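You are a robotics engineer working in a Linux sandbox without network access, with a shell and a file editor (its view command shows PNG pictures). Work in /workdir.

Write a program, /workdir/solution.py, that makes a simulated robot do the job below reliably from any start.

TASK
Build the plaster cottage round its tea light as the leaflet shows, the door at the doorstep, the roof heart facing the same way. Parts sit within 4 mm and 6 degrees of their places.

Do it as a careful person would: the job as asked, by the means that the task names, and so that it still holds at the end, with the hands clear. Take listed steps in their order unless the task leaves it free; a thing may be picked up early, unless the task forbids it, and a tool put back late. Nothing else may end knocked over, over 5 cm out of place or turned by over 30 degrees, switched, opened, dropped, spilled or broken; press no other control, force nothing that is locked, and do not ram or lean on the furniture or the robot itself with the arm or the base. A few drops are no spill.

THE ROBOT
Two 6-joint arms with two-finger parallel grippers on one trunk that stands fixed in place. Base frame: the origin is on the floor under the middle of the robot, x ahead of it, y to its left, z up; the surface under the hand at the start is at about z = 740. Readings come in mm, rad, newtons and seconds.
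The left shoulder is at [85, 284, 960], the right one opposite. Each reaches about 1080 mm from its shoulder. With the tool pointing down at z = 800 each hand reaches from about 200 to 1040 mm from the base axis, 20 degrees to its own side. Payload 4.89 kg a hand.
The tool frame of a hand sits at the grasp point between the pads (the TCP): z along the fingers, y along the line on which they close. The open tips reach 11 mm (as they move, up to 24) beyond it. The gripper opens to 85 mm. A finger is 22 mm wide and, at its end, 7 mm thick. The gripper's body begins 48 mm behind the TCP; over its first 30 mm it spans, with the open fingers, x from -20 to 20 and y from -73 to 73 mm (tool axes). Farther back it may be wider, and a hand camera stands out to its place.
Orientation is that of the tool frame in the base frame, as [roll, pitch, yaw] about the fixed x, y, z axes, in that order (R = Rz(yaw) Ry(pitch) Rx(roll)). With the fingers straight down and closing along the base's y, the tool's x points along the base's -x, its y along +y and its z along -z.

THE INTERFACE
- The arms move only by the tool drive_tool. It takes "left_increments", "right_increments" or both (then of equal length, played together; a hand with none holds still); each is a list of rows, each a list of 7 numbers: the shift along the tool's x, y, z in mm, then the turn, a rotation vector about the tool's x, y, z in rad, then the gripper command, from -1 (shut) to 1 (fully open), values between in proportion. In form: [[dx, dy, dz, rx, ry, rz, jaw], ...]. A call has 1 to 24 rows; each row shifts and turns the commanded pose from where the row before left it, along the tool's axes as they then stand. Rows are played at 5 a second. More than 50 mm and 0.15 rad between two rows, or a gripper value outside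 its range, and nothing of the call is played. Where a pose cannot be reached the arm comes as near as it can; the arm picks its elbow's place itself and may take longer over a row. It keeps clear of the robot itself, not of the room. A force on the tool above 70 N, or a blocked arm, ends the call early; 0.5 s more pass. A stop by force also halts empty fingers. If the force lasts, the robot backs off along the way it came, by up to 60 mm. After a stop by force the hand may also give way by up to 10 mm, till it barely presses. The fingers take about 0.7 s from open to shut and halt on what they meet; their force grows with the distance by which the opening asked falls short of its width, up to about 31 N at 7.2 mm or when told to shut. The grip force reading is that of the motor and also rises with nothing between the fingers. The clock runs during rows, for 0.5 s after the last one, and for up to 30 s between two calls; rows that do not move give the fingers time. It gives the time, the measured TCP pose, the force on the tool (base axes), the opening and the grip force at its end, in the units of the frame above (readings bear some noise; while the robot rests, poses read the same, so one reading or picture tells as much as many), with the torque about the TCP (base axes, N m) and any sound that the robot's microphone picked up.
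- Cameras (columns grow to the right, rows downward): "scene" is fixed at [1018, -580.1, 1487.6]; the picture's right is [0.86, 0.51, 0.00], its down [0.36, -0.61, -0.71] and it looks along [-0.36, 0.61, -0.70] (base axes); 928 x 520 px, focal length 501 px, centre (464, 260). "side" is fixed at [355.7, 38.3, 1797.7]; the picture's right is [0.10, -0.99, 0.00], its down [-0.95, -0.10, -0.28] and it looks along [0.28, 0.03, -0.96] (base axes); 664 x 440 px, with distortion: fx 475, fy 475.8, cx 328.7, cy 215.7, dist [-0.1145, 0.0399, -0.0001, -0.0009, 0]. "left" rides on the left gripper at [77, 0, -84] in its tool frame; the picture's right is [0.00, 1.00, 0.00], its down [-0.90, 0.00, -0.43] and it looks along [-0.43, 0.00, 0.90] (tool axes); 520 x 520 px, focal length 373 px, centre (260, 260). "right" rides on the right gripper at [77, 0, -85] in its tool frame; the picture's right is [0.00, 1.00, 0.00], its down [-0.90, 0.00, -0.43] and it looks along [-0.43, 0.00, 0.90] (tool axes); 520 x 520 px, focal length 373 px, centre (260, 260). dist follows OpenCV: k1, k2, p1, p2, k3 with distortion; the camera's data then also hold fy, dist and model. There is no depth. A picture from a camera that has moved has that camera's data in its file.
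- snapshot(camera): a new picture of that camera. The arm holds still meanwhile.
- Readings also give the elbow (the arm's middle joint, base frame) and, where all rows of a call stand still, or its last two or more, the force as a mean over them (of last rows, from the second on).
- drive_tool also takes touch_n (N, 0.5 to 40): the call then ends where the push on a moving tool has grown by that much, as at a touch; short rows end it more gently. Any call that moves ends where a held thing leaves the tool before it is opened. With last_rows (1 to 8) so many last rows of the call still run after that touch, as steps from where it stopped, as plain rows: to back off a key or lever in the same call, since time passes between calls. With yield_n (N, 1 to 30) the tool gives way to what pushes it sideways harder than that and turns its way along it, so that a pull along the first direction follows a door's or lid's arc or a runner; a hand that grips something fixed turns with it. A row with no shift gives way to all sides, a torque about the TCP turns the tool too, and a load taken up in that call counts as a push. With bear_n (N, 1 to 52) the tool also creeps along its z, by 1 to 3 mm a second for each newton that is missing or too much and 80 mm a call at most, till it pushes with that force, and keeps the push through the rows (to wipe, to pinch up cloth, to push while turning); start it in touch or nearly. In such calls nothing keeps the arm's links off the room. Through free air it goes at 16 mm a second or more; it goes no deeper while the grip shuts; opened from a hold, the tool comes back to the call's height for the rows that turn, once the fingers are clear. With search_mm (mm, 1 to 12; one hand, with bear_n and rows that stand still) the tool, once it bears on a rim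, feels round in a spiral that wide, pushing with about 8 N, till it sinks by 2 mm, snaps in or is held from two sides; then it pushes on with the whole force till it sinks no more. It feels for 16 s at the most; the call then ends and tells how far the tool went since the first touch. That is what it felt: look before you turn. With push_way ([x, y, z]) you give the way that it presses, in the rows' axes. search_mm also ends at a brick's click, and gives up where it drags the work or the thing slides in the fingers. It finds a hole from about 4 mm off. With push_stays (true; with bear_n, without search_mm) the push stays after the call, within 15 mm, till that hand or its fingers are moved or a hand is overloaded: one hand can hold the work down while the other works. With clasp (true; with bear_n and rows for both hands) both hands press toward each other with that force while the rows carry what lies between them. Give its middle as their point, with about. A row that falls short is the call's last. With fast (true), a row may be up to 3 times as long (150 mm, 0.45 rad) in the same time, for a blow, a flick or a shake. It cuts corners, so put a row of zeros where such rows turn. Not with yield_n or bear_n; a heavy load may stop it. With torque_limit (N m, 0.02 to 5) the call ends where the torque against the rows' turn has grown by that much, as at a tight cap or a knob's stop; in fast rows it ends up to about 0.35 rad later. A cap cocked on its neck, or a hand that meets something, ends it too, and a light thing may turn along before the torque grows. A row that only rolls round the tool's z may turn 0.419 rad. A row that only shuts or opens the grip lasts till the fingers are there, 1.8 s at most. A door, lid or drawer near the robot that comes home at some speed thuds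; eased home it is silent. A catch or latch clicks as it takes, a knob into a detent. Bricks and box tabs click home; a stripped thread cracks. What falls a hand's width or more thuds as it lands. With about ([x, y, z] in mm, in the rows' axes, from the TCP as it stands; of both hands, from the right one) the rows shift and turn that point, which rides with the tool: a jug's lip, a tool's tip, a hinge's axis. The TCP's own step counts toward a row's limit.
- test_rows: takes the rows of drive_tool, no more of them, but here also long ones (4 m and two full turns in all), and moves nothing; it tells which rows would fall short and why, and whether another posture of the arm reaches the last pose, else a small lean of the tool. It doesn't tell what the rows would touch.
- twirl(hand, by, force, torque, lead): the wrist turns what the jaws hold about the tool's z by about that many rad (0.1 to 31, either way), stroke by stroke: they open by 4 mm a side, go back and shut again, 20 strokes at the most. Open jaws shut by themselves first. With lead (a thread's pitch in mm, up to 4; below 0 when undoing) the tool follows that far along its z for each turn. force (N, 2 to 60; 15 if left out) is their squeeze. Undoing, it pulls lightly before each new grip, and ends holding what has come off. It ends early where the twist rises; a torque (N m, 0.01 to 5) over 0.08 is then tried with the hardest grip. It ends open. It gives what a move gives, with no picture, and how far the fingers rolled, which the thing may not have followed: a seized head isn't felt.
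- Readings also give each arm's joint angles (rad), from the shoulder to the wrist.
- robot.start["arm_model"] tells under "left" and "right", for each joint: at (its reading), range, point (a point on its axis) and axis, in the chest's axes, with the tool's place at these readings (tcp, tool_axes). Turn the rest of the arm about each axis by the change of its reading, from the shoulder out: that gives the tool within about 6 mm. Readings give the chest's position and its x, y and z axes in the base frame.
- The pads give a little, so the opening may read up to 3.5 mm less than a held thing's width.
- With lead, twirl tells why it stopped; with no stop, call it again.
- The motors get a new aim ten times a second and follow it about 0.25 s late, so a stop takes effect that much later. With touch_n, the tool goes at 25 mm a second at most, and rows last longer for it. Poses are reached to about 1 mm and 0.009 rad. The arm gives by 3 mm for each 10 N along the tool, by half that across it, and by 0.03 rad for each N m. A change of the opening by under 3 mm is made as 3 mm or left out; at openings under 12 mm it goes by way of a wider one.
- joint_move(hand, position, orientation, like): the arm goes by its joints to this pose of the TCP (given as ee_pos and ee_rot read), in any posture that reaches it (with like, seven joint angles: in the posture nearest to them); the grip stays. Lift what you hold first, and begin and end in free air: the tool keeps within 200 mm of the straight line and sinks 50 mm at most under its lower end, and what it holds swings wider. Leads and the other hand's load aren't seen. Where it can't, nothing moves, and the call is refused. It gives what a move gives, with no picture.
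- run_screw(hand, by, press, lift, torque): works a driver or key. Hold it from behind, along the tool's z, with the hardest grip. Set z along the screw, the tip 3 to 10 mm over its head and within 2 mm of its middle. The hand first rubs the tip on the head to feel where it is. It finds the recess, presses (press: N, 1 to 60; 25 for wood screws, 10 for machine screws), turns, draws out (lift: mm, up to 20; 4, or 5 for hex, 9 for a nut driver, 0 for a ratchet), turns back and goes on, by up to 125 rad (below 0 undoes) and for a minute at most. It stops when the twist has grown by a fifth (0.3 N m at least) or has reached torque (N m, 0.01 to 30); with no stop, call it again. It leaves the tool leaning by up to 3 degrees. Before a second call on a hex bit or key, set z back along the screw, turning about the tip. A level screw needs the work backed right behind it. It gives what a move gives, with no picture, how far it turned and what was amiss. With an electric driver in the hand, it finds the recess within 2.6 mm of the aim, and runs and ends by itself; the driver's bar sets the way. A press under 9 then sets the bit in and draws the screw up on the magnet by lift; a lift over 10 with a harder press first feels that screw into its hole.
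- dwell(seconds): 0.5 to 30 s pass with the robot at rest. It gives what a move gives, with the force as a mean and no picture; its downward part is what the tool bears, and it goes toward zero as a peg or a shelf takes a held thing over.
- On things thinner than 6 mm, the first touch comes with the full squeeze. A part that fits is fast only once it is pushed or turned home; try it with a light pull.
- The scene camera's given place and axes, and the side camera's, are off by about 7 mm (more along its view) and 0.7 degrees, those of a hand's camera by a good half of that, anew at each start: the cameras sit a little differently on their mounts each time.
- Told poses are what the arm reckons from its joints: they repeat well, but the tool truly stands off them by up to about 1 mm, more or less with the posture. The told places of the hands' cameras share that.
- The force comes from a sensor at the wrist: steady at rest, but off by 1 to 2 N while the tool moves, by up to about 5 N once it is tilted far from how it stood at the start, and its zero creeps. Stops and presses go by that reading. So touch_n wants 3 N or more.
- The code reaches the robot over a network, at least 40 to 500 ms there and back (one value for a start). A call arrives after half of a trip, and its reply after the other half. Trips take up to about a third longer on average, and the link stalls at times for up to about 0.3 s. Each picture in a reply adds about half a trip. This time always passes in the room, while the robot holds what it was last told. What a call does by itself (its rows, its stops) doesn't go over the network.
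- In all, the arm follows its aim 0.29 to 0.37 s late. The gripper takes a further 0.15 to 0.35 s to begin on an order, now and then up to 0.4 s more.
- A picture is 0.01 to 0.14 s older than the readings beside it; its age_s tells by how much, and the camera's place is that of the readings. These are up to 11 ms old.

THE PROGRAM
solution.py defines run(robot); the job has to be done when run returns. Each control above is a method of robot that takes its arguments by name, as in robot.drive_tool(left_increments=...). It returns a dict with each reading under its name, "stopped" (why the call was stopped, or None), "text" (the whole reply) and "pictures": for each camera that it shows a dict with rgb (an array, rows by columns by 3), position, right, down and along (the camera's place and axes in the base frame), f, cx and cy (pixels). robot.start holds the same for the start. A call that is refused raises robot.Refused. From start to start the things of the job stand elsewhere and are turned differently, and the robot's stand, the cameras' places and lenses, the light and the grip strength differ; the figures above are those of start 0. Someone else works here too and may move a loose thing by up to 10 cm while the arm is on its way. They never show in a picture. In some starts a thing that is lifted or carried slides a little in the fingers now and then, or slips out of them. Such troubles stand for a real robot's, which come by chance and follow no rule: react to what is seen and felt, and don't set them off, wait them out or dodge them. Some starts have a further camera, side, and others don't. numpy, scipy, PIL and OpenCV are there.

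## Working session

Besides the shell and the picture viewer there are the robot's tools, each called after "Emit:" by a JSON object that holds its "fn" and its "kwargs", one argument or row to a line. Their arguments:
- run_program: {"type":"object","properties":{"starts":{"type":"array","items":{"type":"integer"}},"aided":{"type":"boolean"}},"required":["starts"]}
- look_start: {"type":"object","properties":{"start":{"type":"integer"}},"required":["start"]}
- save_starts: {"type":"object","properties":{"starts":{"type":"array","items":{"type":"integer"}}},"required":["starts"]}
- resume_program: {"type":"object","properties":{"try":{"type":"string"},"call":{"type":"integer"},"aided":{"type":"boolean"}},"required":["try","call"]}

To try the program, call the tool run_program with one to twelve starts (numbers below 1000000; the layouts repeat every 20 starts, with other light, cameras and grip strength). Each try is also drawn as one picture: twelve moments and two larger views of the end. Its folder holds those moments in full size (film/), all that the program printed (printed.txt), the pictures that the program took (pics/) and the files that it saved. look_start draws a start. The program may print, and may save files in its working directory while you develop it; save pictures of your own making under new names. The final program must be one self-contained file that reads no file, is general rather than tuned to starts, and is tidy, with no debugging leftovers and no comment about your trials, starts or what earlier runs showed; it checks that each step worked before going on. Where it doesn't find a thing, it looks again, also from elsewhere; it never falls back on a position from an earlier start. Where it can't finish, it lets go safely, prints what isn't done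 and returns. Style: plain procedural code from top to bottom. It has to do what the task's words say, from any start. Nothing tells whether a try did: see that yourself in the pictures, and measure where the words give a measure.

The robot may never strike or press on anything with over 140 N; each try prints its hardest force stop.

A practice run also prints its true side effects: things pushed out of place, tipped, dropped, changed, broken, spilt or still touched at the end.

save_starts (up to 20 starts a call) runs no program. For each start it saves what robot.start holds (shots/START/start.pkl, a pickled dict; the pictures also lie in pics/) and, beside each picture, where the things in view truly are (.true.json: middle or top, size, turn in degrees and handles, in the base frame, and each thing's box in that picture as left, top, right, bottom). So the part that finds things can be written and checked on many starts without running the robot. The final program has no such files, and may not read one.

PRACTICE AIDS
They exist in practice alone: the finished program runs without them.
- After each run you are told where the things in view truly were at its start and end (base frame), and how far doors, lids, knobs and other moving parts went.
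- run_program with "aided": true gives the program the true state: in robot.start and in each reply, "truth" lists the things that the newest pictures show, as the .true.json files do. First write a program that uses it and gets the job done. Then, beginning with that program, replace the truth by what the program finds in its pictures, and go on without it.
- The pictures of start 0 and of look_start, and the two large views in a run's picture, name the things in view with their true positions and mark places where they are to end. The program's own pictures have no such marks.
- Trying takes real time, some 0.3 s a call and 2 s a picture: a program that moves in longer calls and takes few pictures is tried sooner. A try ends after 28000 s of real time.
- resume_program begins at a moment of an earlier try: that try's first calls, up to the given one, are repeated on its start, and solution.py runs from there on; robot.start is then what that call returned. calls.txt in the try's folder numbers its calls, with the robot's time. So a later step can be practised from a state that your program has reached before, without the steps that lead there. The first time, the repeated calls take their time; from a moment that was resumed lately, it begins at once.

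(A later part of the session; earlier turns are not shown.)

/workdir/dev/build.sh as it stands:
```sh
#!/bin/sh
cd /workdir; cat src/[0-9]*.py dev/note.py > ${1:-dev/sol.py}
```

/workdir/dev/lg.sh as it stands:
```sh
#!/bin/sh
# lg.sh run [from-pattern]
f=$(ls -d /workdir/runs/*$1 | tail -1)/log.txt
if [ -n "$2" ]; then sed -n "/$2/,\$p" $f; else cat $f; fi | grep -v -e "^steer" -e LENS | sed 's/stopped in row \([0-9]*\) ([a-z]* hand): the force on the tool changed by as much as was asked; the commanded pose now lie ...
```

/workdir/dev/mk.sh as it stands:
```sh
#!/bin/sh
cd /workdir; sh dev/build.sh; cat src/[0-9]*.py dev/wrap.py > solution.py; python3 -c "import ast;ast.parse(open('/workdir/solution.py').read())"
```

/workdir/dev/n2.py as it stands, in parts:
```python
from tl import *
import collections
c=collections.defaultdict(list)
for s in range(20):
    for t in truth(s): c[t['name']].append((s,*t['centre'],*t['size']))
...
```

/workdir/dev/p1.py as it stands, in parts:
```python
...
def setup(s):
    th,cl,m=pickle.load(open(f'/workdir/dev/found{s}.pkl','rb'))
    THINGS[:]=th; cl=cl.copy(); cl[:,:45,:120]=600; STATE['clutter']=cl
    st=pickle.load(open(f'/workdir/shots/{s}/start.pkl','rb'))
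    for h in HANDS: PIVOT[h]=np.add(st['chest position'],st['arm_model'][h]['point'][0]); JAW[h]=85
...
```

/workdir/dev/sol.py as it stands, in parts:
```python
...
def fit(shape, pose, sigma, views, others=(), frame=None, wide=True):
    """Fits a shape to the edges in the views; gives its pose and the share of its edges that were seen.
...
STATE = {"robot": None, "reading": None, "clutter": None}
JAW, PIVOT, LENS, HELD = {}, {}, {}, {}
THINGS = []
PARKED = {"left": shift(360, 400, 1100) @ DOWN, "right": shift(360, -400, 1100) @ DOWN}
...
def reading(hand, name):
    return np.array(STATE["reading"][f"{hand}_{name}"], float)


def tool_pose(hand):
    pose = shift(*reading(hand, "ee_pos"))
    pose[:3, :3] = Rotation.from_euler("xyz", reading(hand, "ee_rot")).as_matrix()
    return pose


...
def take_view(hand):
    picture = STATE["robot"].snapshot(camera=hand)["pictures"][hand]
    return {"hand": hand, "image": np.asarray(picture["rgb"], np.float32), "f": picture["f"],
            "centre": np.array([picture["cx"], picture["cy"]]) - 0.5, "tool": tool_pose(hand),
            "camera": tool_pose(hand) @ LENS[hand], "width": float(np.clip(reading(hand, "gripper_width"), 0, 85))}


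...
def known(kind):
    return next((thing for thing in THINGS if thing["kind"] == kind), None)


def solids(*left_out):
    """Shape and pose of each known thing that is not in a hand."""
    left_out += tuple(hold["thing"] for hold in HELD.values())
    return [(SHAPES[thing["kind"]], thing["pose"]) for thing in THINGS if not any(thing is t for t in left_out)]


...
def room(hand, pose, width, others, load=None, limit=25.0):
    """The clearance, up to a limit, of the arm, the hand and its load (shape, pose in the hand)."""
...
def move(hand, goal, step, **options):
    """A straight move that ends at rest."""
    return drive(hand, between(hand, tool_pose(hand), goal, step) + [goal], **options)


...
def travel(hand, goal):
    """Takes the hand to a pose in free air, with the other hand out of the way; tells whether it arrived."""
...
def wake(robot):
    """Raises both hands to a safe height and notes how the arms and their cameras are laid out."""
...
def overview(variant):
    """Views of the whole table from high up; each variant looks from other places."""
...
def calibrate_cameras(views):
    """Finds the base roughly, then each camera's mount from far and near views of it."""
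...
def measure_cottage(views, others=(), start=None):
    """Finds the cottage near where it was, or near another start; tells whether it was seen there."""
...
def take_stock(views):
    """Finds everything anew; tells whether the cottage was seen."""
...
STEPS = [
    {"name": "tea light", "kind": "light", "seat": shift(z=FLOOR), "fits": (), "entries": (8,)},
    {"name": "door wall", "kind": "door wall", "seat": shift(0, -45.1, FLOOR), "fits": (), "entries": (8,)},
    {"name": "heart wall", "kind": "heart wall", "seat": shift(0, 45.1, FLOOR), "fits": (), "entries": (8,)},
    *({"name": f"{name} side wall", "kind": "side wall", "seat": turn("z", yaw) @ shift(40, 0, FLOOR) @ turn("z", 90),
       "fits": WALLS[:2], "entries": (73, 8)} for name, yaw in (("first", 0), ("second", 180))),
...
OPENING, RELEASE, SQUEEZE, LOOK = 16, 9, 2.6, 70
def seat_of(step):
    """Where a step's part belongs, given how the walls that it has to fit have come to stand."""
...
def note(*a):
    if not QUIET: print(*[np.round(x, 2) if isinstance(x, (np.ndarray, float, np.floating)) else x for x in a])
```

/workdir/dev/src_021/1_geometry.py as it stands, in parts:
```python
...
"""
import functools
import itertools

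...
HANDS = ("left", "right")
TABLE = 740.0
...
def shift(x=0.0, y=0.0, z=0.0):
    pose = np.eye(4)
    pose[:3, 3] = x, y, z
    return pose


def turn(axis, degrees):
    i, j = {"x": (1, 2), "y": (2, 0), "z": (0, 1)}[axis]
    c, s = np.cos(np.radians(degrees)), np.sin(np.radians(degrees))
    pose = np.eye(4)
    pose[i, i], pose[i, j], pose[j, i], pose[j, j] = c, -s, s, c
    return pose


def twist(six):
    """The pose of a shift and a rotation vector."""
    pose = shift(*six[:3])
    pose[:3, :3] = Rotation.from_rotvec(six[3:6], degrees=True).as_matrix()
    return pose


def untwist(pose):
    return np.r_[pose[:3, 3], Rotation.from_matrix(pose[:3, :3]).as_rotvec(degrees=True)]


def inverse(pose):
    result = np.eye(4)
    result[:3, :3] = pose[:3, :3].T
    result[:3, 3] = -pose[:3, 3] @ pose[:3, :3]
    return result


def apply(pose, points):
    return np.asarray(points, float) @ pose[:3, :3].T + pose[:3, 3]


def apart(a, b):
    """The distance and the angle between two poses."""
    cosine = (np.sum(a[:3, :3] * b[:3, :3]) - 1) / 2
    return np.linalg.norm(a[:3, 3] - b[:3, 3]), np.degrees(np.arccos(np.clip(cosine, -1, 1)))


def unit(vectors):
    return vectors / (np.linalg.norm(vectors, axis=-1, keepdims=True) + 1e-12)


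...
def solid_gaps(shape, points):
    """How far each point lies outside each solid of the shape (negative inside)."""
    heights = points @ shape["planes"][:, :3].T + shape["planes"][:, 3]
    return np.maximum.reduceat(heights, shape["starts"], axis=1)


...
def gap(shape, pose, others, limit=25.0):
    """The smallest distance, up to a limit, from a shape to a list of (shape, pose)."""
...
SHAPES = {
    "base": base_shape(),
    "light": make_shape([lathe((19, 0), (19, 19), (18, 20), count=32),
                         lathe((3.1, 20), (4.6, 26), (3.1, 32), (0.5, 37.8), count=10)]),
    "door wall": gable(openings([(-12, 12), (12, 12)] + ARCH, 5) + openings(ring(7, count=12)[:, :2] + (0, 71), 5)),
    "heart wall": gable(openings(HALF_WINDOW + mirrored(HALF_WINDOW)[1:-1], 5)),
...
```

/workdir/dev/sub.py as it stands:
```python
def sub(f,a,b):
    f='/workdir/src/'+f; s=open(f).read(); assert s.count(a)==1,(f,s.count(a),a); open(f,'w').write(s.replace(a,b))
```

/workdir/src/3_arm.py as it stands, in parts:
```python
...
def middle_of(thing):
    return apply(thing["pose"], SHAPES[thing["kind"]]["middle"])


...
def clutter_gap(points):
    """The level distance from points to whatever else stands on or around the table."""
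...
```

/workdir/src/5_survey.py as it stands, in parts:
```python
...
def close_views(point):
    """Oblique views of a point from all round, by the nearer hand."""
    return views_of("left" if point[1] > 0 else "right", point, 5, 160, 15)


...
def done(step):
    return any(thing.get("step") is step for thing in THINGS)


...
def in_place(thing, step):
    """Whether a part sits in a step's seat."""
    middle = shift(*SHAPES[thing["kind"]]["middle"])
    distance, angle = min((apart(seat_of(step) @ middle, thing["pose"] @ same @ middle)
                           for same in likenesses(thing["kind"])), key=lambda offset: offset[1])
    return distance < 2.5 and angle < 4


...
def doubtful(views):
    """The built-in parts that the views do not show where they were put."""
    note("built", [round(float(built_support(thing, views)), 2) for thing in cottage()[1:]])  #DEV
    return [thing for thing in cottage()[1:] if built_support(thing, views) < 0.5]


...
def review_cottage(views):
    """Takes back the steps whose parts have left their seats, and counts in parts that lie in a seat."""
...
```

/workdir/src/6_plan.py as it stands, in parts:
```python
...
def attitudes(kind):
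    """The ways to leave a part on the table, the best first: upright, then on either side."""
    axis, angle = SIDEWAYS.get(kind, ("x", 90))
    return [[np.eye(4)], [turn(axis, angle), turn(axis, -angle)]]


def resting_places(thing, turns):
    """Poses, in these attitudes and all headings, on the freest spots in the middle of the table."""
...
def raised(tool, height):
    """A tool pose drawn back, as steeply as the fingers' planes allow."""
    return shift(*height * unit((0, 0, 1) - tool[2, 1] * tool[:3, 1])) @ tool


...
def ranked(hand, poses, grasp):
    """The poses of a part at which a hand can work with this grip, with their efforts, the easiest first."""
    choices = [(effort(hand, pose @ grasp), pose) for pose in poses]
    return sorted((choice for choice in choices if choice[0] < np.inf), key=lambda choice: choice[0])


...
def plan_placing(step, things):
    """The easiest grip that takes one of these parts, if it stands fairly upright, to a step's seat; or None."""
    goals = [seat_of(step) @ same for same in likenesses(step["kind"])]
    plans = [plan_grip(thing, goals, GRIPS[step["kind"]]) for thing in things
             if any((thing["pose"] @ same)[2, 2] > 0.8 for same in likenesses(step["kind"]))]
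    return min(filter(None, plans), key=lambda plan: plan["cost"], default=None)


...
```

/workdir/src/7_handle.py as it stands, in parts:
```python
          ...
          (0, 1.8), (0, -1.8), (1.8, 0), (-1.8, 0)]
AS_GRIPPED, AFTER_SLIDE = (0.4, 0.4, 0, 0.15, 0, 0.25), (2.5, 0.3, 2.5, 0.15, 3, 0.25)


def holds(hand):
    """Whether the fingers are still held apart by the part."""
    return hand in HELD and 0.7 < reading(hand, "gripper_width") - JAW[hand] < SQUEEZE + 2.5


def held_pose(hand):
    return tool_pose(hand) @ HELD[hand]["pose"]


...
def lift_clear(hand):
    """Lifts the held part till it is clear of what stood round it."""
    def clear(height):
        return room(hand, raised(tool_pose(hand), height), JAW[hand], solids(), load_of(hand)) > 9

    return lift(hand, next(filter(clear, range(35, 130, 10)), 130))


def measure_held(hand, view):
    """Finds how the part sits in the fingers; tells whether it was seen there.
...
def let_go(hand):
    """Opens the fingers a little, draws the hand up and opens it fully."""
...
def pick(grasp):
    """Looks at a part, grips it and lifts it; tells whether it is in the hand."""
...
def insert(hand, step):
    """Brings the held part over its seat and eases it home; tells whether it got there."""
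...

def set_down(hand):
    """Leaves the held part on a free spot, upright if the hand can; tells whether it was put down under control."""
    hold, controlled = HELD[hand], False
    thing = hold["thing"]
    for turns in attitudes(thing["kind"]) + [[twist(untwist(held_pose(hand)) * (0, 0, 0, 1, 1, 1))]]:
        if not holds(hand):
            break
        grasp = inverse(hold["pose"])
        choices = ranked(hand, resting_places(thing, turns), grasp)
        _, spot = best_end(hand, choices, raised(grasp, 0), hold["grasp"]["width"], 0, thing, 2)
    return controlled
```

```bash
cd /workdir && python3 - <<'EOF'
s=open('src/7_handle.py').read()
s=s[:s.index('def set_down(hand):')]
s+='''def free_spot(hand):
    """The easiest pose on the table at which the hand can leave its part, upright if it can; or None."""
    hold = HELD[hand]
    grasp, as_it_hangs = inverse(hold["pose"]), twist(untwist(held_pose(hand)) * (0, 0, 0, 1, 1, 1))
    for turns in attitudes(hold["thing"]["kind"]) + [[as_it_hangs]]:
        for _, spot in ranked(hand, resting_places(hold["thing"], turns), grasp):
            if room(hand, spot @ grasp, hold["grasp"]["width"] + RELEASE, solids(), limit=1) > -0.5:
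                return spot
    return None


def set_down(hand):
    """Leaves the held part on a free spot; tells whether it met the table as expected."""
    hold, spot, landed = HELD[hand], None, False
    if holds(hand):
        lift_clear(hand)
    for height in (70, 15):
        spot = free_spot(hand) if holds(hand) else None
        if spot is None or not travel(hand, shift(z=height) @ spot @ inverse(hold["pose"])):
            break
        if not measure_held(hand, take_view(hand)):
            break
        move(hand, shift(z=height) @ spot @ inverse(hold["pose"]), 5, touch_n=5)
    if holds(hand):
        move(hand, shift(z=TABLE + 20 - tool_pose(hand)[2, 3]) @ raised(tool_pose(hand), -20), 1.2, touch_n=4)
        landed = spot is not None and apart(held_pose(hand), spot)[0] < 6
        note("set down", landed, spot is not None and untwist(inverse(spot) @ held_pose(hand)), reading(hand, "force"))  #DEV
    let_go(hand)
    if landed:
        hold["thing"]["pose"] = spot
    return landed


# ---------------------------------------------------------------- the job

def inspect(hand, thing, step):
    """Looks whether a part that was let go sits in its seat and has left the others in theirs."""
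    shape, views = SHAPES[thing["kind"]], [take_view(hand)]
    for sigma in ((1.5, 1.5, 0, 0, 0, 2), (3, 3, 3, 4, 4, 4)):
        views = views or close_views(middle_of(thing))
        if measure_cottage(views, [(shape, thing["pose"])]):
            seat = seat_of(step)
            pose, support = fit(shape, seat, sigma, views, solids(thing), seat @ shift(*shape["middle"]))
            note("inspect", step["name"], support, untwist(inverse(seat) @ pose))  #DEV
            if support > 0.6 and in_place({**thing, "pose": pose}, step):
                thing.update(pose=pose, step=step)
                return not doubtful(views)
        views = []
    return False


def take_part(step):
    """Takes a part for a step, first setting it down anew if no grip leads to the seat; gives the grip, or None."""
    things = [thing for thing in THINGS if thing["kind"] == step["kind"] and "step" not in thing]
    for _ in range(4):
        grasp = plan_placing(step, things)
        if grasp:
            return grasp if pick(grasp) else None
        grasp = next(filter(None, map(plan_rescue, things)), None)
        note("!! rescue", grasp and (grasp["hand"], grasp["cost"], untwist(grasp["pose"]), grasp["target"][:3, 2]))  #DEV
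        if not (grasp and pick(grasp) and set_down(grasp["hand"])):
            break
    return None


def build():
    """Does the open steps in the leaflet's order; tells whether the cottage is then seen to be whole."""
    for step in STEPS:
        if done(step):
            continue
        note("=====", step["name"], STATE["reading"]["time"])  #DEV
        grasp = take_part(step)
        if not grasp:
            return False
        if not insert(grasp["hand"], step):
            note("!! insert failed", reading(grasp["hand"], "gripper_width"), tool_pose(grasp["hand"])[:3, 3])  #DEV
            set_down(grasp["hand"])
            return False
        let_go(grasp["hand"])
        if not inspect(grasp["hand"], grasp["thing"], step):
            note("!! inspect failed")  #DEV
            return False
    review_cottage(close_views(middle_of(known("base")) + (0, 0, 70)))
    return all(map(done, STEPS))


def run(robot):
    wake(robot)
    calibrated, setbacks = False, collections.Counter()
    for variant in itertools.count():
        views = overview(variant)
        calibrated = calibrated or calibrate_cameras(views)
        if calibrated and take_stock(views) and build():
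            print("The cottage is built.")
            break
        left = ", ".join(step["name"] for step in STEPS if not done(step))
        setbacks[left] += 1
        if setbacks[left] > SETBACKS:
            print("Not done:", left or "the last look at the cottage")
            break
    for hand in HANDS:
        travel(hand, PARKED[hand])
'''
s=s.replace('''AS_GRIPPED, AFTER_SLIDE = (0.4, 0.4, 0, 0.15, 0, 0.25), (2.5, 0.3, 2.5, 0.15, 3, 0.25)
''','''AS_GRIPPED, AFTER_SLIDE = (0.4, 0.4, 0, 0.15, 0, 0.25), (2.5, 0.3, 2.5, 0.15, 3, 0.25)
SETBACKS = 5  # new beginnings that one step is granted
''')
open('src/7_handle.py','w').write(s)
s=open('src/1_geometry.py').read()
s=s.replace('import functools\n','import collections\nimport functools\n')
open('src/1_geometry.py','w').write(s)
EOF
sh dev/build.sh; cat dev/p1.py; cat dev/note.py; cat dev/sub.py; python3 -m pyflakes dev/sol.py 2>&1 | head; ls runs | tail -20
```

```text
from tl import *
def setup(s):
    th,cl,m=pickle.load(open(f'/workdir/dev/found{s}.pkl','rb'))
    THINGS[:]=th; cl=cl.copy(); cl[:,:45,:120]=600; STATE['clutter']=cl
    st=pickle.load(open(f'/workdir/shots/{s}/start.pkl','rb'))
    for h in HANDS: PIVOT[h]=np.add(st['chest position'],st['arm_model'][h]['point'][0]); JAW[h]=85
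if __name__=='__main__':
  for s in map(int,sys.argv[1:]):
    setup(s); out=[]; t=time.time()
    for step in STEPS:
        goal=seat_of(step)
        plans=[(plan_grip(th,th['pose'],goal),th) for th in THINGS if th['kind']==step['kind'] and not th.get('step')]
        ok=[p for p in plans if p[0]]
        if not ok: out.append(step['kind']+' NONE'); th=plans[0][1]
        else:
            p,th=min(ok,key=lambda p:p[0]['cost'])
            l=[np.degrees(np.arccos(-(T@p['pose'])[2,2])) for T in (p['source'],goal@p['likeness'])]
            out.append(f"{p['hand'][0]}{p['cost']:.1f}({l[0]:.0f},{l[1]:.0f})")
        th['pose']=goal; th['step']=step
    print(s,round(time.time()-t),' '.join(out),flush=True)


QUIET = False
def note(*a):
    if not QUIET: print(*[np.round(x, 2) if isinstance(x, (np.ndarray, float, np.floating)) else x for x in a])
def sub(f,a,b):
    f='/workdir/src/'+f; s=open(f).read(); assert s.count(a)==1,(f,s.count(a),a); open(f,'w').write(s.replace(a,b))
python3.13: No module named pyflakes
020_start0
020_start1
020_start10
020_start11
020_start12
020_start13
020_start2
020_start3
020_start4
020_start5
020_start8
020_start9
021_start14
021_start15
021_start16
021_start17
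021_start18
021_start19
021_start6
021_start8
```

```bash
cd /workdir/dev && python3 - <<'EOF'
from sub import sub
sub('7_handle.py','shift(z=TABLE + 20 - tool_pose(hand)[2, 3]) @ raised(tool_pose(hand), -20)','shift(z=TABLE - tool_pose(hand)[2, 3]) @ tool_pose(hand)')
EOF
sh build.sh; cat > p2.py <<'EOF'
from tl import *
from p1 import setup
def desc(p):
    l=[np.degrees(np.arccos(-(T@p['pose'])[2,2])) for T in (p['source'],p['target'])]
    return f"{p['hand'][0]}{p['cost']:.1f}({l[0]:.0f},{l[1]:.0f})"
def chain(step,things):
    out=''
    for _ in range(4):
        p=plan_placing(step,things)
        if p: return out+desc(p),p['thing']
        p=next(filter(None,map(plan_rescue,things)),None)
        if not p: return out+'NONE',things[0]
        out+=f"R[{desc(p)} w{p['width']} up{p['target'][2,2]:.0f}]>"; p['thing']['pose']=p['target']
    return out+'LOOP',things[0]
if __name__=='__main__':
  for s in map(int,sys.argv[1:]):
    setup(s); out=[]; t=time.time()
    for step in STEPS:
        o,th=chain(step,[th for th in THINGS if th['kind']==step['kind'] and 'step' not in th])
        out.append(o); th['pose']=seat_of(step); th['step']=step
    print(s,round(time.time()-t),' '.join(out),flush=True)
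EOF
export OMP_NUM_THREADS=1; (timeout 550 python3 p2.py 0 1 2 3 4 5 6 7 8 9 > o1.txt 2>&1 &  timeout 550 python3 p2.py 10 11 12 13 14 15 16 17 18 19 > o2.txt 2>&1; wait); cat o1.txt o2.txt
```

```text
0 3 r1.3(9,9) l1.6(9,9) l1.0(9,9) l3.0(9,9) l0.6(0,0) r9.4(45,10) l2.1(9,26) l3.5(18,18) r2.5(27,27) r2.7(18,18)
/workdir/dev/p2.py:4: RuntimeWarning: invalid value encountered in arccos
  l=[np.degrees(np.arccos(-(T@p['pose'])[2,2])) for T in (p['source'],p['target'])]
1 2 r0.7(nan,0) l1.1(9,9) l1.0(9,9) l0.4(0,0) l0.4(0,0) r2.5(9,26) l3.1(9,26) r0.6(0,0) r0.9(0,0) l0.9(0,0)
2 3 l0.7(0,0) l1.1(9,9) l1.2(9,9) l0.5(0,0) l0.5(0,0) r2.4(9,26) r3.1(18,17) r0.8(nan,0) r0.7(0,0) r1.1(0,0)
3 3 l0.4(0,nan) l1.1(9,9) l1.1(9,9) l0.4(0,nan) l0.5(0,nan) r2.4(9,26) r3.1(18,17) r0.7(0,nan) r0.7(0,nan) r1.1(0,nan)
4 2 r0.7(nan,0) l1.0(9,9) l0.9(9,9) l0.5(0,0) l0.5(nan,0) l2.7(9,26) r2.6(9,26) r0.7(0,0) r1.1(0,0) r1.0(0,0)
5 3 l0.8(0,0) l1.2(9,9) l1.2(9,9) l0.5(0,0) l0.5(0,0) r2.6(9,26) l2.9(18,17) r1.7(0,0) r1.2(9,9) r2.2(9,9)
6 3 l1.5(9,9) l1.2(9,9) l1.2(9,9) l0.5(0,0) l0.4(0,0) l2.6(9,26) R[r3.4(18,18) w22 up1]>l2.4(9,26) l1.2(0,0) r12.0(36,36) l0.9(0,0)
7 2 r1.6(9,9) l1.1(9,9) l1.2(9,9) l0.5(0,0) l0.5(0,0) l2.4(9,26) l2.8(9,26) r0.9(0,0) r0.9(0,0) l0.9(0,0)
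8 2 r0.5(0,0) l1.1(9,9) l1.1(9,9) l0.5(0,0) l0.5(0,0) l3.2(9,26) r2.2(9,26) r0.7(0,0) r0.4(0,0) r1.2(0,0)
9 2 r0.5(0,0) l1.1(9,9) l1.3(9,9) l0.5(0,0) l0.5(0,0) l2.3(9,26) r2.5(18,17) r0.6(0,0) r0.7(9,9) l1.0(0,0)
/workdir/dev/p2.py:4: RuntimeWarning: invalid value encountered in arccos
  l=[np.degrees(np.arccos(-(T@p['pose'])[2,2])) for T in (p['source'],p['target'])]
10 3 r0.6(0,0) l1.1(9,9) l1.2(9,9) l0.4(nan,0) l0.5(0,0) r2.0(9,26) r2.5(9,26) r0.8(0,0) r0.8(0,0) l0.9(0,0)
11 2 l0.6(0,0) l0.8(9,9) l0.8(9,9) l0.6(nan,0) l0.6(nan,0) l2.3(9,26) l5.0(27,8) l1.6(0,0) l5.2(18,18) l1.4(9,9)
12 2 l0.7(0,0) l1.1(9,9) l1.2(9,9) l0.4(0,0) l0.5(0,0) r2.4(9,26) r5.1(27,8) r0.8(0,0) r4.2(18,18) r1.4(9,9)
13 2 r3.2(18,18) l1.2(9,9) l1.2(9,9) l0.4(0,0) l0.4(0,0) r2.6(9,26) l2.7(0,35) r1.0(0,0) r0.8(0,0) r1.2(0,0)
14 3 l0.4(0,0) l1.2(9,9) l1.2(9,9) l0.4(0,0) l0.4(0,0) l2.4(9,26) r2.9(18,17) r0.7(0,0) r0.9(nan,0) r1.1(0,0)
15 2 r0.9(0,0) l0.9(9,9) l0.8(9,9) l0.5(0,0) l0.6(0,0) l2.2(9,26) l2.5(18,17) r1.1(0,0) r1.4(9,9) r1.1(0,0)
16 3 r0.6(0,0) l1.1(9,9) l1.0(9,9) l0.4(0,0) l0.5(0,0) r2.8(9,26) r2.4(9,26) r0.6(0,0) r0.6(0,0) r1.1(0,0)
17 2 r1.3(9,9) l1.0(9,9) l1.1(9,9) l0.6(0,0) l0.6(0,0) l2.7(9,26) r2.2(9,26) r0.8(0,0) r0.3(0,0) r1.3(0,0)
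18 3 l0.5(0,0) l1.1(9,9) l1.1(9,9) l0.4(0,0) l0.5(0,0) r2.5(9,26) l2.7(9,26) r0.7(0,0) r1.0(9,9) r1.1(0,0)
19 2 r0.5(0,0) l1.1(9,9) l0.9(9,9) l0.6(0,0) l0.6(0,0) r2.7(18,17) l2.1(9,26) r0.7(0,0) r0.3(0,0) l0.9(0,0)
```

```bash
cd /workdir/dev && cat > p3.py <<'EOF'
from p2 import *
import warnings; warnings.simplefilter('ignore')
def stable(kind):
    sh=SHAPES[kind]; r=np.random.default_rng(0); lo,hi=sh['corners'].min(0),sh['corners'].max(0)
    p=r.uniform(lo,hi,(20000,3)); com=p[solid_gaps(sh,p).min(1)<0].mean(0)
    H=ConvexHull(sh['corners']); out=[]
    for e in np.unique(H.equations.round(3),axis=0):
        n=unit(e[:3]); on=sh['corners'][sh['corners']@n>(sh['corners']@n).max()-0.05]
        R=Rotation.align_vectors([[0,0,-1]],[n])[0].as_matrix(); q=(on@R.T)[:,:2]; c=(R@com)[:2]
        try: h=ConvexHull(q)
        except Exception: continue
        m=-(h.equations[:,:2]@c+h.equations[:,2]).max(); hgt=(sh['corners']@n).max()-com@n
        if m/hgt>0.1 and not any(abs(n[2]-o[0][2])<0.05 and (kind in('light','chimney') or np.allclose(abs(n),abs(o[0]),atol=.1)) for o in out):
            T=np.eye(4); T[:3,:3]=R; out.append((n,T))
    return out
if __name__=='__main__':
  r=np.random.default_rng(int(sys.argv[1]))
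  for k in map(int,sys.argv[2:]):
    step=STEPS[k]; kind=step['kind']
    for n,T in stable(kind):
        res=[]; t=time.time()
        for rep in range(3):
            setup(r.integers(20))
            for st in STEPS[:k]:
                th=next(th for th in THINGS if th['kind']==st['kind'] and 'step' not in th); th['pose']=seat_of(st); th['step']=st
            th=next(th for th in THINGS if th['kind']==kind and 'step' not in th)
            while True:
                p=turn('z',r.uniform(0,360))@T@shift(*-SHAPES[kind]['middle']); p=shift(r.uniform(480,800),r.uniform(-300,300),TABLE-apply(p,SHAPES[kind]['corners'])[:,2].min())@p
                if gap(SHAPES[kind],p,solids(th))>5 and clutter_gap(apply(p,SHAPES[kind]['corners']))>15: break
            th['pose']=p; res.append(chain(step,[th])[0])
        print(kind,n.round(2),round(time.time()-t),' | '.join(res),flush=True)
EOF
export OMP_NUM_THREADS=1; (timeout 550 python3 p3.py 0 0 1 4 > o1.txt 2>&1 &  timeout 550 python3 p3.py 1 6 7 8 9 > o2.txt 2>&1; wait); cat o1.txt o2.txt | cut -c1-330
```

```text
light [ 0.  0. -1.] 2 r0.6(0,0) | l0.4(0,0) | r4.8(0,0)
door wall [-0. -1.  0.] 10 NONE | R[r16.9(36,54) w6 up1]>r1.0(9,9) | R[l17.2(36,54) w6 up1]>r0.9(9,9)
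door wall [ 0.  0. -1.] 1 l0.9(9,9) | r0.7(9,9) | r0.9(9,9)
side wall [-1. -0. -0.] 5 R[l6.9(45,45) w10 up1]>l0.4(0,0) | R[r6.7(45,45) w10 up1]>r0.8(0,0) | NONE
side wall [ 0. -1.  0.] 2 R[r9.7(36,54) w78 up1]>l0.3(0,0) | R[r9.4(36,54) w78 up1]>l0.8(0,0) | R[r12.2(36,54) w78 up1]>r0.6(0,0)
side wall [-0. -0. -1.] 0 r0.6(0,0) | r0.8(0,0) | l0.6(0,0)
side wall [-0. -0.  1.] 12 R[l9.7(54,36) w78 up0]>R[l9.4(36,54) w78 up1]>l0.5(0,0) | R[l9.6(54,36) w78 up0]>R[l9.4(36,54) w78 up1]>l0.6(0,0) | R[r9.7(54,36) w78 up0]>R[r11.6(45,45) w78 up1]>r1.1(0,0)
slab [-1. -0. -0.] 1 R[r10.6(54,36) w22 up1]>r2.4(18,17) | R[r9.2(54,36) w22 up1]>l2.6(9,26) | R[r10.7(45,45) w22 up1]>l3.1(9,26)
slab [-0.48 -0.    0.88] 2 NONE | NONE | NONE
slab [ 0.  0. -1.] 0 l6.0(0,35) | l2.9(18,17) | l2.7(9,26)
slab [ 0.71 -0.    0.71] 3 NONE | NONE | NONE
beam [-1.  0.  0.] 0 NONE | NONE | NONE
beam [ 0. -1.  0.] 4 R[r8.9(54,36) w28 up1]>r0.7(0,0) | R[r8.9(54,36) w28 up1]>r0.6(0,0) | R[r9.0(54,36) w28 up1]>l0.7(0,0)
beam [-0. -0. -1.] 0 l0.6(0,0) | r0.9(0,0) | l0.6(0,0)
beam [-0. -0.  1.] 2 l0.6(0,0) | r0.8(0,0) | NONE
heart [-0.99 -0.   -0.16] 2 R[r6.1(27,54) w12 up1]>r0.6(0,0) | NONE | R[l5.6(45,36) w12 up1]>l0.4(0,0)
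heart [ 0.   -0.99  0.12] 12 R[r5.5(2,9) w35.8 up0]>R[r11.7(45,45) w35.8 up1]>l1.1(0,0) | R[l7.0(7,0) w35.8 up0]>R[l3.7(0,0) w35.8 up0]>R[l3.7(0,0) w35.8 up0]>R[l3.7(0,0) w35.8 up0]>LOOP | R[r5.5(2,9) w35.8 up0]>R[r3.5(0,0) w35.8 up0]>R[r3.5(0,0) w35.8 up0]>R[r3.5(0,0) w35.8 up0]>LOOP
heart [ 0.  0. -1.] 0 r0.9(0,0) | r0.7(0,0) | r0.8(0,0)
heart [-0. -0.  1.] 2 NONE | NONE | NONE
chimney [-0.99 -0.13 -0.04] 12 R[r8.2(35,54) w23 up1]>l1.5(0,0) | R[l2.8(8,0) w23 up0]>R[r8.3(45,45) w23 up1]>l1.0(0,0) | R[r8.3(35,54) w23 up1]>l0.9(0,0)
chimney [ 0.  0. -1.] 2 l1.2(0,0) | r1.4(9,9) | r1.4(9,9)
chimney [ 0. -0.  1.] 11 R[l8.4(36,54) w23 up0]>R[r7.9(45,45) w23 up1]>l1.0(0,0) | R[r8.1(36,54) w23 up0]>R[r7.5(36,54) w23 up1]>l1.3(0,0) | R[r8.1(36,54) w23 up0]>R[r7.4(36,54) w23 up1]>r0.9(0,0)
```

```bash
cd /workdir && sh dev/mk.sh && echo ok
```

```text
ok
```

Emit:
{"fn": "run_program", "kwargs": {
  "starts": [4,5,6,9,18,7],
  "aided": true
}}

```text
start 4: the program ran to its end; ended at 731 s after 320 calls; force stops 0; side effects: none; picture: runs/022_start4/film.png
truly, at the start (base frame, mm): cottage base middle [663.0, 58.0, 752.0], turned 122.0 degrees; battery tea light middle [774.0, -187.0, 759.0], turned -163.0 degrees; cottage heart wall middle [671.0, 366.0, 810.0], turned -117.0 degrees; cottage door wall middle [611.0, 249.0, 810.0], turned -117.0 degrees; cottage side wall middle [609.0, 398.0, 780.0], turned -117.0 degrees; cottage side wall middle [548.0, 281.0, 780.0], turned -117.0 degrees; cottage roof slab middle [508.0, -264.0, 754.0], turned 103.0 degrees; cottage roof slab middle [696.0, -89.0, 754.0], turned 93.0 degrees; cottage ridge beam middle [888.0, -254.0, 746.0], turned -59.0 degrees; cottage chimney middle [626.0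, -186.0, 756.0], turned -157.0 degrees; cottage roof heart middle [699.0, -264.0, 764.0], turned 47.0 degrees; wall rack middle [610.0, 324.0, 749.0], turned -117.0 degrees; pink mould half middle [619.0, -417.0, 750.0], turned -87.0 degrees; cottage leaflet middle [953.0, 138.0, 873.0], turned -83.0 degrees; blue mould half middle [719.0, -417.0, 749.0], turned -87.0 degrees
truly, at the end (base frame, mm): cottage base middle [663.0, 58.0, 752.0], turned 122.0 degrees; battery tea light middle [663.0, 59.0, 771.0], turned -139.0 degrees; cottage heart wall middle [625.0, 35.0, 814.0], turned 122.0 degrees; cottage door wall middle [701.0, 83.0, 814.0], turned 122.0 degrees; cottage side wall middle [642.0, 92.0, 784.0], turned -148.0 degrees; cottage side wall middle [685.0, 24.0, 784.0], turned -148.0 degrees; cottage roof slab middle [681.0, 30.0, 838.0], turned -58.0 degrees; cottage roof slab middle [646.0, 88.0, 838.0], turned 122.0 degrees; cottage ridge beam middle [662.0, 58.0, 858.0], turned -58.0 degrees; cottage chimney middle [624.0, 34.0, 880.0], turned -140.0 degrees; cottage roof heart middle [701.0, 83.0, 888.0], turned -58.0 degrees; pink mould half middle [619.0, -417.0, 750.0], turned -87.0 degrees; wall rack middle [610.0, 324.0, 749.0], turned -117.0 degrees
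The cottage is built.

start 5: the program ran to its end; ended at 1712 s after 843 calls; force stops 0; side effects: none; picture: runs/022_start5/film.png
truly, at the start (base frame, mm): cottage base middle [719.0, 97.0, 752.0], turned -90.0 degrees; battery tea light middle [865.0, 120.0, 759.0], turned -168.0 degrees; cottage heart wall middle [695.0, 396.0, 810.0], turned -83.0 degrees; cottage door wall middle [712.0, 266.0, 810.0], turned -83.0 degrees; cottage side wall middle [626.0, 387.0, 780.0], turned -83.0 degrees; cottage side wall middle [643.0, 257.0, 780.0], turned -83.0 degrees; cottage roof slab middle [806.0, -36.0, 754.0], turned -101.0 degrees; cottage roof slab middle [605.0, -125.0, 754.0], turned -95.0 degrees; cottage ridge beam middle [730.0, -161.0, 746.0], turned 21.0 degrees; cottage chimney middle [717.0, -257.0, 756.0], turned 80.0 degrees; cottage roof heart middle [869.0, -112.0, 764.0], turned 158.0 degrees; wall rack middle [669.0, 327.0, 749.0], turned -83.0 degrees; pink mould half middle [669.0, -367.0, 750.0], turned -87.0 degrees
truly, at the end (base frame, mm): cottage base middle [719.0, 97.0, 752.0], turned -90.0 degrees; battery tea light middle [719.0, 97.0, 771.0], turned -167.0 degrees; cottage heart wall middle [765.0, 98.0, 818.0], turned 90.0 degrees; cottage door wall middle [675.0, 98.0, 814.0], turned -90.0 degrees; cottage side wall middle [719.0, 137.0, 784.0], turned 180.0 degrees; cottage side wall middle [719.0, 57.0, 784.0], turned 0.0 degrees; cottage roof slab middle [806.0, -36.0, 754.0], turned -101.0 degrees; cottage roof slab middle [594.0, -36.0, 754.0], turned -150.0 degrees; cottage ridge beam middle [730.0, -161.0, 746.0], turned 21.0 degrees; cottage chimney middle [717.0, -257.0, 756.0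], turned 80.0 degrees; cottage roof heart middle [869.0, -112.0, 764.0], turned 158.0 degrees
Not done: first roof slab, second roof slab, ridge beam, roof heart, chimney

start 6: the program ran to its end; ended at 671 s after 313 calls; force stops 0; side effects: none; picture: runs/022_start6/film.png
truly, at the start (base frame, mm): cottage base middle [769.0, 147.0, 752.0], turned -90.0 degrees; battery tea light middle [902.0, 106.0, 759.0], turned -145.0 degrees; cottage heart wall middle [775.0, 461.0, 810.0], turned -83.0 degrees; cottage door wall middle [791.0, 330.0, 810.0], turned -83.0 degrees; cottage side wall middle [705.0, 453.0, 780.0], turned -83.0 degrees; cottage side wall middle [722.0, 322.0, 780.0], turned -83.0 degrees; cottage roof slab middle [800.0, -45.0, 754.0], turned -77.0 degrees; cottage roof slab middle [962.0, -154.0, 754.0], turned -9.0 degrees; cottage ridge beam middle [669.0, -148.0, 746.0], turned -171.0 degrees; cottage chimney middle [638.0, 101.0, 756.0], turned 103.0 degrees; cottage roof heart middle [1010.0, -23.0, 764.0], turned 178.0 degrees; wall rack middle [748.0, 392.0, 749.0], turned -83.0 degrees; pink mould half middle [719.0, -317.0, 750.0], turned -87.0 degrees; blue mould half middle [819.0, -317.0, 749.0], turned -87.0 degrees
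truly, at the end (base frame, mm): cottage base middle [769.0, 147.0, 752.0], turned -90.0 degrees; battery tea light middle [769.0, 148.0, 771.0], turned -146.0 degrees; cottage heart wall middle [815.0, 148.0, 814.0], turned 90.0 degrees; cottage door wall middle [724.0, 148.0, 814.0], turned -90.0 degrees; cottage side wall middle [769.0, 107.0, 784.0], turned 180.0 degrees; cottage side wall middle [769.0, 187.0, 784.0], turned 0.0 degrees; cottage roof slab middle [770.0, 114.0, 838.0], turned -90.0 degrees; cottage roof slab middle [770.0, 182.0, 838.0], turned 90.0 degrees; cottage ridge beam middle [769.0, 147.0, 858.0], turned -90.0 degrees; cottage chimney middle [814.0, 148.0, 880.0], turned 97.0 degrees; cottage roof heart middle [725.0, 148.0, 888.0], turned -90.0 degrees
The cottage is built.

start 9: the program ran to its end; ended at 596 s after 242 calls; force stops 0; side effects: none; picture: runs/022_start9/film.png
truly, at the start (base frame, mm): cottage base middle [586.0, 12.0, 752.0], turned -146.0 degrees; battery tea light middle [765.0, -136.0, 759.0], turned 139.0 degrees; cottage heart wall middle [648.0, 388.0, 810.0], turned -80.0 degrees; cottage door wall middle [671.0, 258.0, 810.0], turned -80.0 degrees; cottage side wall middle [579.0, 376.0, 780.0], turned -80.0 degrees; cottage side wall middle [602.0, 246.0, 780.0], turned -80.0 degrees; cottage roof slab middle [784.0, 196.0, 754.0], turned 153.0 degrees; cottage roof slab middle [492.0, -172.0, 754.0], turned 68.0 degrees; cottage ridge beam middle [752.0, -231.0, 746.0], turned 106.0 degrees; cottage chimney middle [751.0, 84.0, 756.0], turned 52.0 degrees; cottage roof heart middle [922.0, -292.0, 764.0], turned -157.0 degrees; wall rack middle [625.0, 317.0, 749.0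], turned -80.0 degrees; pink mould half middle [619.0, -417.0, 750.0], turned -87.0 degrees
truly, at the end (base frame, mm): cottage base middle [537.0, 81.0, 818.0], turned -145.0 degrees; battery tea light middle [509.0, 120.0, 768.0], turned -91.0 degrees; cottage heart wall middle [493.0, 174.0, 802.0], turned 162.0 degrees; cottage door wall middle [501.0, 131.0, 758.0], turned 35.0 degrees; cottage side wall middle [579.0, 376.0, 780.0], turned -80.0 degrees; cottage side wall middle [602.0, 246.0, 780.0], turned -80.0 degrees; cottage roof slab middle [784.0, 196.0, 754.0], turned 153.0 degrees; cottage roof slab middle [492.0, -172.0, 754.0], turned 68.0 degrees; cottage ridge beam middle [752.0, -231.0, 746.0], turned 106.0 degrees; cottage chimney middle [751.0, 84.0, 756.0], turned 52.0 degrees; cottage roof heart middle [922.0, -292.0, 764.0], turned -157.0 degrees; pink mould half middle [619.0, -417.0, 750.0], turned -87.0 degrees
Not done: heart wall, first side wall, second side wall, first roof slab, second roof slab, ridge beam, roof heart, chimney

start 18: the program ran to its end; ended at 788 s after 340 calls; force stops 0; side effects: none; picture: runs/022_start18/film.png
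truly, at the start (base frame, mm): cottage base middle [602.0, 51.0, 752.0], turned -89.0 degrees; battery tea light middle [727.0, -16.0, 759.0], turned -7.0 degrees; cottage heart wall middle [674.0, 362.0, 810.0], turned -74.0 degrees; cottage door wall middle [710.0, 235.0, 810.0], turned -74.0 degrees; cottage side wall middle [606.0, 343.0, 780.0], turned -74.0 degrees; cottage side wall middle [642.0, 216.0, 780.0], turned -74.0 degrees; cottage roof slab middle [599.0, -67.0, 754.0], turned 96.0 degrees; cottage roof slab middle [584.0, -192.0, 754.0], turned 94.0 degrees; cottage ridge beam middle [591.0, -281.0, 746.0], turned 70.0 degrees; cottage chimney middle [750.0, -79.0, 756.0], turned -153.0 degrees; cottage roof heart middle [872.0, -115.0, 764.0], turned 71.0 degrees; wall rack middle [658.0, 289.0, 749.0], turned -74.0 degrees; pink mould half middle [569.0, -417.0, 750.0], turned -87.0 degrees; blue mould half middle [669.0, -417.0, 749.0], turned -87.0 degrees; cottage leaflet middle [900.0, 185.0, 873.0], turned -84.0 degrees
truly, at the end (base frame, mm): cottage base middle [602.0, 51.0, 752.0], turned -89.0 degrees; battery tea light middle [601.0, 52.0, 771.0], turned -7.0 degrees; cottage heart wall middle [557.0, 50.0, 814.0], turned -88.0 degrees; cottage door wall middle [647.0, 52.0, 814.0], turned -89.0 degrees; cottage side wall middle [603.0, 11.0, 784.0], turned 1.0 degrees; cottage side wall middle [600.0, 91.0, 784.0], turned 2.0 degrees; cottage roof slab middle [602.0, 85.0, 838.0], turned 91.0 degrees; cottage roof slab middle [603.0, 17.0, 838.0], turned -89.0 degrees; cottage ridge beam middle [602.0, 51.0, 858.0], turned 91.0 degrees; cottage chimney middle [557.0, 50.0, 880.0], turned -177.0 degrees; cottage roof heart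 middle [647.0, 52.0, 888.0], turned 91.0 degrees; pink mould half middle [569.0, -417.0, 750.0], turned -87.0 degrees
The cottage is built.

start 7: the program ran to its end; ended at 727 s after 300 calls; force stops 0; side effects: none; picture: runs/022_start7/film.png
truly, at the start (base frame, mm): cottage base middle [542.0, 93.0, 752.0], turned -90.0 degrees; battery tea light middle [896.0, -160.0, 759.0], turned -161.0 degrees; cottage heart wall middle [636.0, 389.0, 810.0], turned -80.0 degrees; cottage door wall middle [658.0, 259.0, 810.0], turned -80.0 degrees; cottage side wall middle [567.0, 377.0, 780.0], turned -80.0 degrees; cottage side wall middle [589.0, 247.0, 780.0], turned -80.0 degrees; cottage roof slab middle [526.0, -85.0, 754.0], turned 8.0 degrees; cottage roof slab middle [711.0, -49.0, 754.0], turned -8.0 degrees; cottage ridge beam middle [664.0, -213.0, 746.0], turned -101.0 degrees; cottage chimney middle [668.0, 101.0, 756.0], turned 178.0 degrees; cottage roof heart middle [721.0, -146.0, 764.0], turned -22.0 degrees; wall rack middle [612.0, 318.0, 749.0], turned -80.0 degrees; cottage leaflet middle [927.0, 132.0, 873.0], turned -88.0 degrees; pink mould half middle [569.0, -367.0, 750.0], turned -87.0 degrees; blue mould half middle [669.0, -367.0, 749.0], turned -87.0 degrees
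truly, at the end (base frame, mm): cottage base middle [542.0, 93.0, 752.0], turned -90.0 degrees; battery tea light middle [542.0, 93.0, 771.0], turned -146.0 degrees; cottage heart wall middle [497.0, 93.0, 814.0], turned 90.0 degrees; cottage door wall middle [587.0, 93.0, 814.0], turned -91.0 degrees; cottage side wall middle [541.0, 53.0, 784.0], turned 179.0 degrees; cottage side wall middle [542.0, 133.0, 784.0], turned 0.0 degrees; cottage roof slab middle [542.0, 59.0, 838.0], turned -90.0 degrees; cottage roof slab middle [541.0, 127.0, 838.0], turned 90.0 degrees; cottage ridge beam middle [542.0, 93.0, 858.0], turned -90.0 degrees; cottage chimney middle [497.0, 94.0, 880.0], turned -173.0 degrees; cottage roof heart middle [587.0, 93.0, 888.0], turned 90.0 degrees; pink mould half middle [569.0, -367.0, 750.0], turned -87.0 degrees; wall rack middle [612.0, 318.0, 749.0], turned -80.0 degrees
The cottage is built.
```

```bash
cd /workdir && python3 dev/st.py 022 500; dev/lg.sh 022_start9 "=== heart" | head -60
```

```text
4  survey |tl:.|dw:.|hw:.|fsw:DROP survey |fsw:..|ssw:..|frs:S[1,-4,-4].|srs:.|rb:.|rh:S[-0,-0,-2].|c:. t=731.3
5  survey |tl:.|dw:.|hw:S[-2,0,2](6)S[-2,0,2](3)|fsw:..!inspect failed! survey |ssw:S[0,-3,0](7)S[-0,-3,0]..!inspect failed! survey |frs:(10)(10)(10)(10)(10)(10)(10)(9)(9)(10)(10)(9)(9)(10)!insert failed 22.1 [71! survey |frs:(10)(9)(10)(9)(10)(9)(9)(10)(10)(10)(10)(9)(10)(10)!insert failed 22.1 [71! survey |frs:(10)(9)(9)(9)(9)(10)(9)(10)(9)(9)(9)(9)(10)(10)!insert failed 22.1 [71! survey |frs:(10)(9)(10)(10)(9)(9)(10)(10)(9)(10)(10)(9)(9)(10)!insert failed 22.1 [71! survey |frs:(9)(10)(9)(10)(9)
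6  survey |tl:.|dw:.|hw:.|fsw:..|ssw:..|frs:.|srs:!rescue ('right', np.fl!S[0,-1,1].|rb:.|rh:S[1,1,-1].|c:. t=671.0
7  survey |tl:.|dw:.|hw:.|fsw:S[-0,-4,0]..|ssw:..|frs:.|srs:.|rb:.|rh:.|c:DROP survey |c:. t=726.6
9  survey |tl:.|dw:.|hw:!insert failed 10.0 [60!S[8,-18,-5] t=596.4
18  survey |tl:.|dw:S[-14,8,12](8)S[-0,1,1].|hw:(8)(8)(8)S[4,-2,-3].|fsw:..|ssw:..|frs:S[1,-1,-2].|srs:.|rb:.|rh:.|c: survey |c:. t=788.1
===== heart wall 211.1
v30 c91 pick heart wall left 0.98 [ 0.49 -0.16 0. 0. 0. 0.1 ] 1.31
gripped 10.0 15.8 [-1.3 0.2 -0.5] [-11.68 0. 85.62 0. -9. 0. ]
v31 c96 held 0.95 0.96 [-0.31 -0.17 -0.05 0.09 -0. -0.1 ] 10.0
!! insert failed 10.0 [603.6 -31.1 871.4]
v32 c103 held 0.42 0.66 SLID [ 7.98 -0.11 -17.74 0.18 -5.46 -0.49] 10.0
v33 c107 held 0.54 0.58 SLID [ 10.69 -0.09 -18.09 0.22 -7.13 -0.59] 11.6
stopped left touch 4 [503.1 168. 860.8] [0.8 2.5 2. ]
set down False [ 0.75 2.64 16.48 0.65 -0.07 0.11] [0.8 2.5 2. ]
v34 c114 v35 c116 v36 c118 v37 c120 v38 c122 v39 c124 v40 c127 v41 c129 v42 c131 v43 c133 v44 c135 v45 c137 cottage 0.13 [-1.02 -4.4 1.04 0. 0. 0.95] 740.82
cottage 0.24 [ 1.74 3.65 -0.86 0. 0. 0.12] 739.14
cottage 0.25 [-1.98 -3.74 -0.83 0. 0. -0.27] 739.17
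cottage 0.21 [ 1.94 0.22 -0.3 0. 0. 1.38] 739.7
cottage 0.24 [-2.89 -0.12 -0.15 0. 0. 0.69] 739.85
cottage 0.24 [ 2.46 -2.98 0.07 0. 0. 0.89] 740.07
cottage 0.23 [-4.44 -2.09 0.13 0. 0. 1.75] 740.13
cottage 0.23 [ 2.85 3.52 0.12 0. 0. -1.35] 740.12
cottage 0.25 [-4.63 -2.24 0.23 0. 0. 0.8 ] 740.23
cottage 0.26 [-2.64 3.11 -0.73 0. 0. -2.38] 739.27
cottage 0.22 [ 0.41 -0.84 -0.86 0. 0. 0.24] 739.14
cottage 0.21 [ 2.02 -4.22 0.08 0. 0. 0.21] 740.08
cottage 0.24 [-0.57 4.17 -0.03 0. 0. 0.74] 739.97
cottage 0.21 [-0.42 -3.83 0.37 0. 0. 0.14] 740.37
cottage 0.21 [-0.08 4.45 -0.11 0. 0. 0.36] 739.89
cottage 0.26 [-5.7 -1.05 -0.14 0. 0. -1.84] 739.86
cottage 0.34 [ 6.13 0.85 -0.39 0. 0. -2.17] 739.61
cottage 0.2 [ 4.39 1.47 0.14 0. 0. -1.5 ] 740.14
cottage 0.24 [ 1.32 1.73 -0.54 0. 0. 0.48] 739.46
cottage 0.22 [ 1.5 -4.23 0.22 0. 0. 0.27] 740.22
cottage 0.25 [ 0.92 -2.21 -0.43 0. 0. -2.28] 739.57
cottage 0.2 [2.19 4.05 0.37 0. 0. 0.8 ] 740.37
cottage 0.24 [-3.83 -3.7 0.22 0. 0. 1.57] 740.22
cottage 0.2 [ 0.51 2.45 0.64 0. 0. -1.43] 740.64
cottage 0.22 [-1.79 3.03 -0.29 0. 0. -0.63] 739.71
cottage 0.2 [ 4.3 0.19 -0.21 0. 0. -0.04] 739.79
cottage 0.22 [-4.58 0.39 -0.22 0. 0. -0.07] 739.78
cottage 0.23 [ 0.85 3.49 -0.35 0. 0. -1.54] 739.65
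cottage 0.21 [-0.06 0.38 -0.11 0. 0. 0.45] 739.89
cottage 0.2 [ 3.42 4.11 -0.07 0. 0. -0.01] 739.93
cottage 0.2 [-4.04 -2.07 -0.48 0. 0. 1.5 ] 739.52
cottage 0.19 [-2.07 -0.59 -0.13 0. 0. -0.95] 739.87
cottage 0.21 [ 0.93 4.44 -0.12 0. 0. -1.06] 739.88
cottage 0.21 [-4.4 1.93 -0.12 0. 0. 0.21] 739.88
cottage 0.24 [ 3.79 -2.95 0.26 0. 0. -1.26] 740.26
cottage 0.2 [ 1.93 -0.82 -0.16 0. 0. 1.17] 739.84
cottage 0.2 [-0.27 -1.68 -0.21 0. 0. 1.91] 739.79
v46 c140 v47 c142 v48 c144 v49 c146 v50 c148 v51 c150 v52 c153 v53 c155 v54 c157 v55 c159 v56 c161 v57 c163 cottage 0.14 [-3.96 -1.36 -0.04 0. 0. 0.33] 739.74
cottage 0.24 [ 0.76 -2.28 -0.2 0. 0. 0.71] 739.8
cottage 0.23 [-0.81 -1.41 -0.17 0. 0. 0.44] 739.83
cottage 0.2 [-0.38 -3.72 -0.59 0. 0. -0.02] 739.41
cottage 0.21 [-1.26 -3.23 0.17 0. 0. 0.81] 740.17
cottage 0.21 [ 1.18 -1.19 -0.48 0. 0. -0.77] 739.52
cottage 0.23 [-1.21 3.7 -0.4 0. 0. 0.46] 739.6
cottage 0.22 [-1.67 0.85 -0.23 0. 0. 2.02] 739.77
cottage 0.24 [-0.73 0.37 0.04 0. 0. 0.94] 740.04
cottage 0.2 [-0.77 1.22 -0.01 0. 0. -0.63] 739.99
cottage 0.26 [ 3.44 -1.4 -0.18 0. 0. -1.4 ] 739.82
cottage 0.21 [-1.6 3.66 -0.08 0. 0. -0.54] 739.92
cottage 0.22 [ 0.02 1.14 -0.81 0. 0. 0.29] 739.19
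cottage 0.19 [-2.11 3.58 0.06 0. 0. 0.35] 740.06
```

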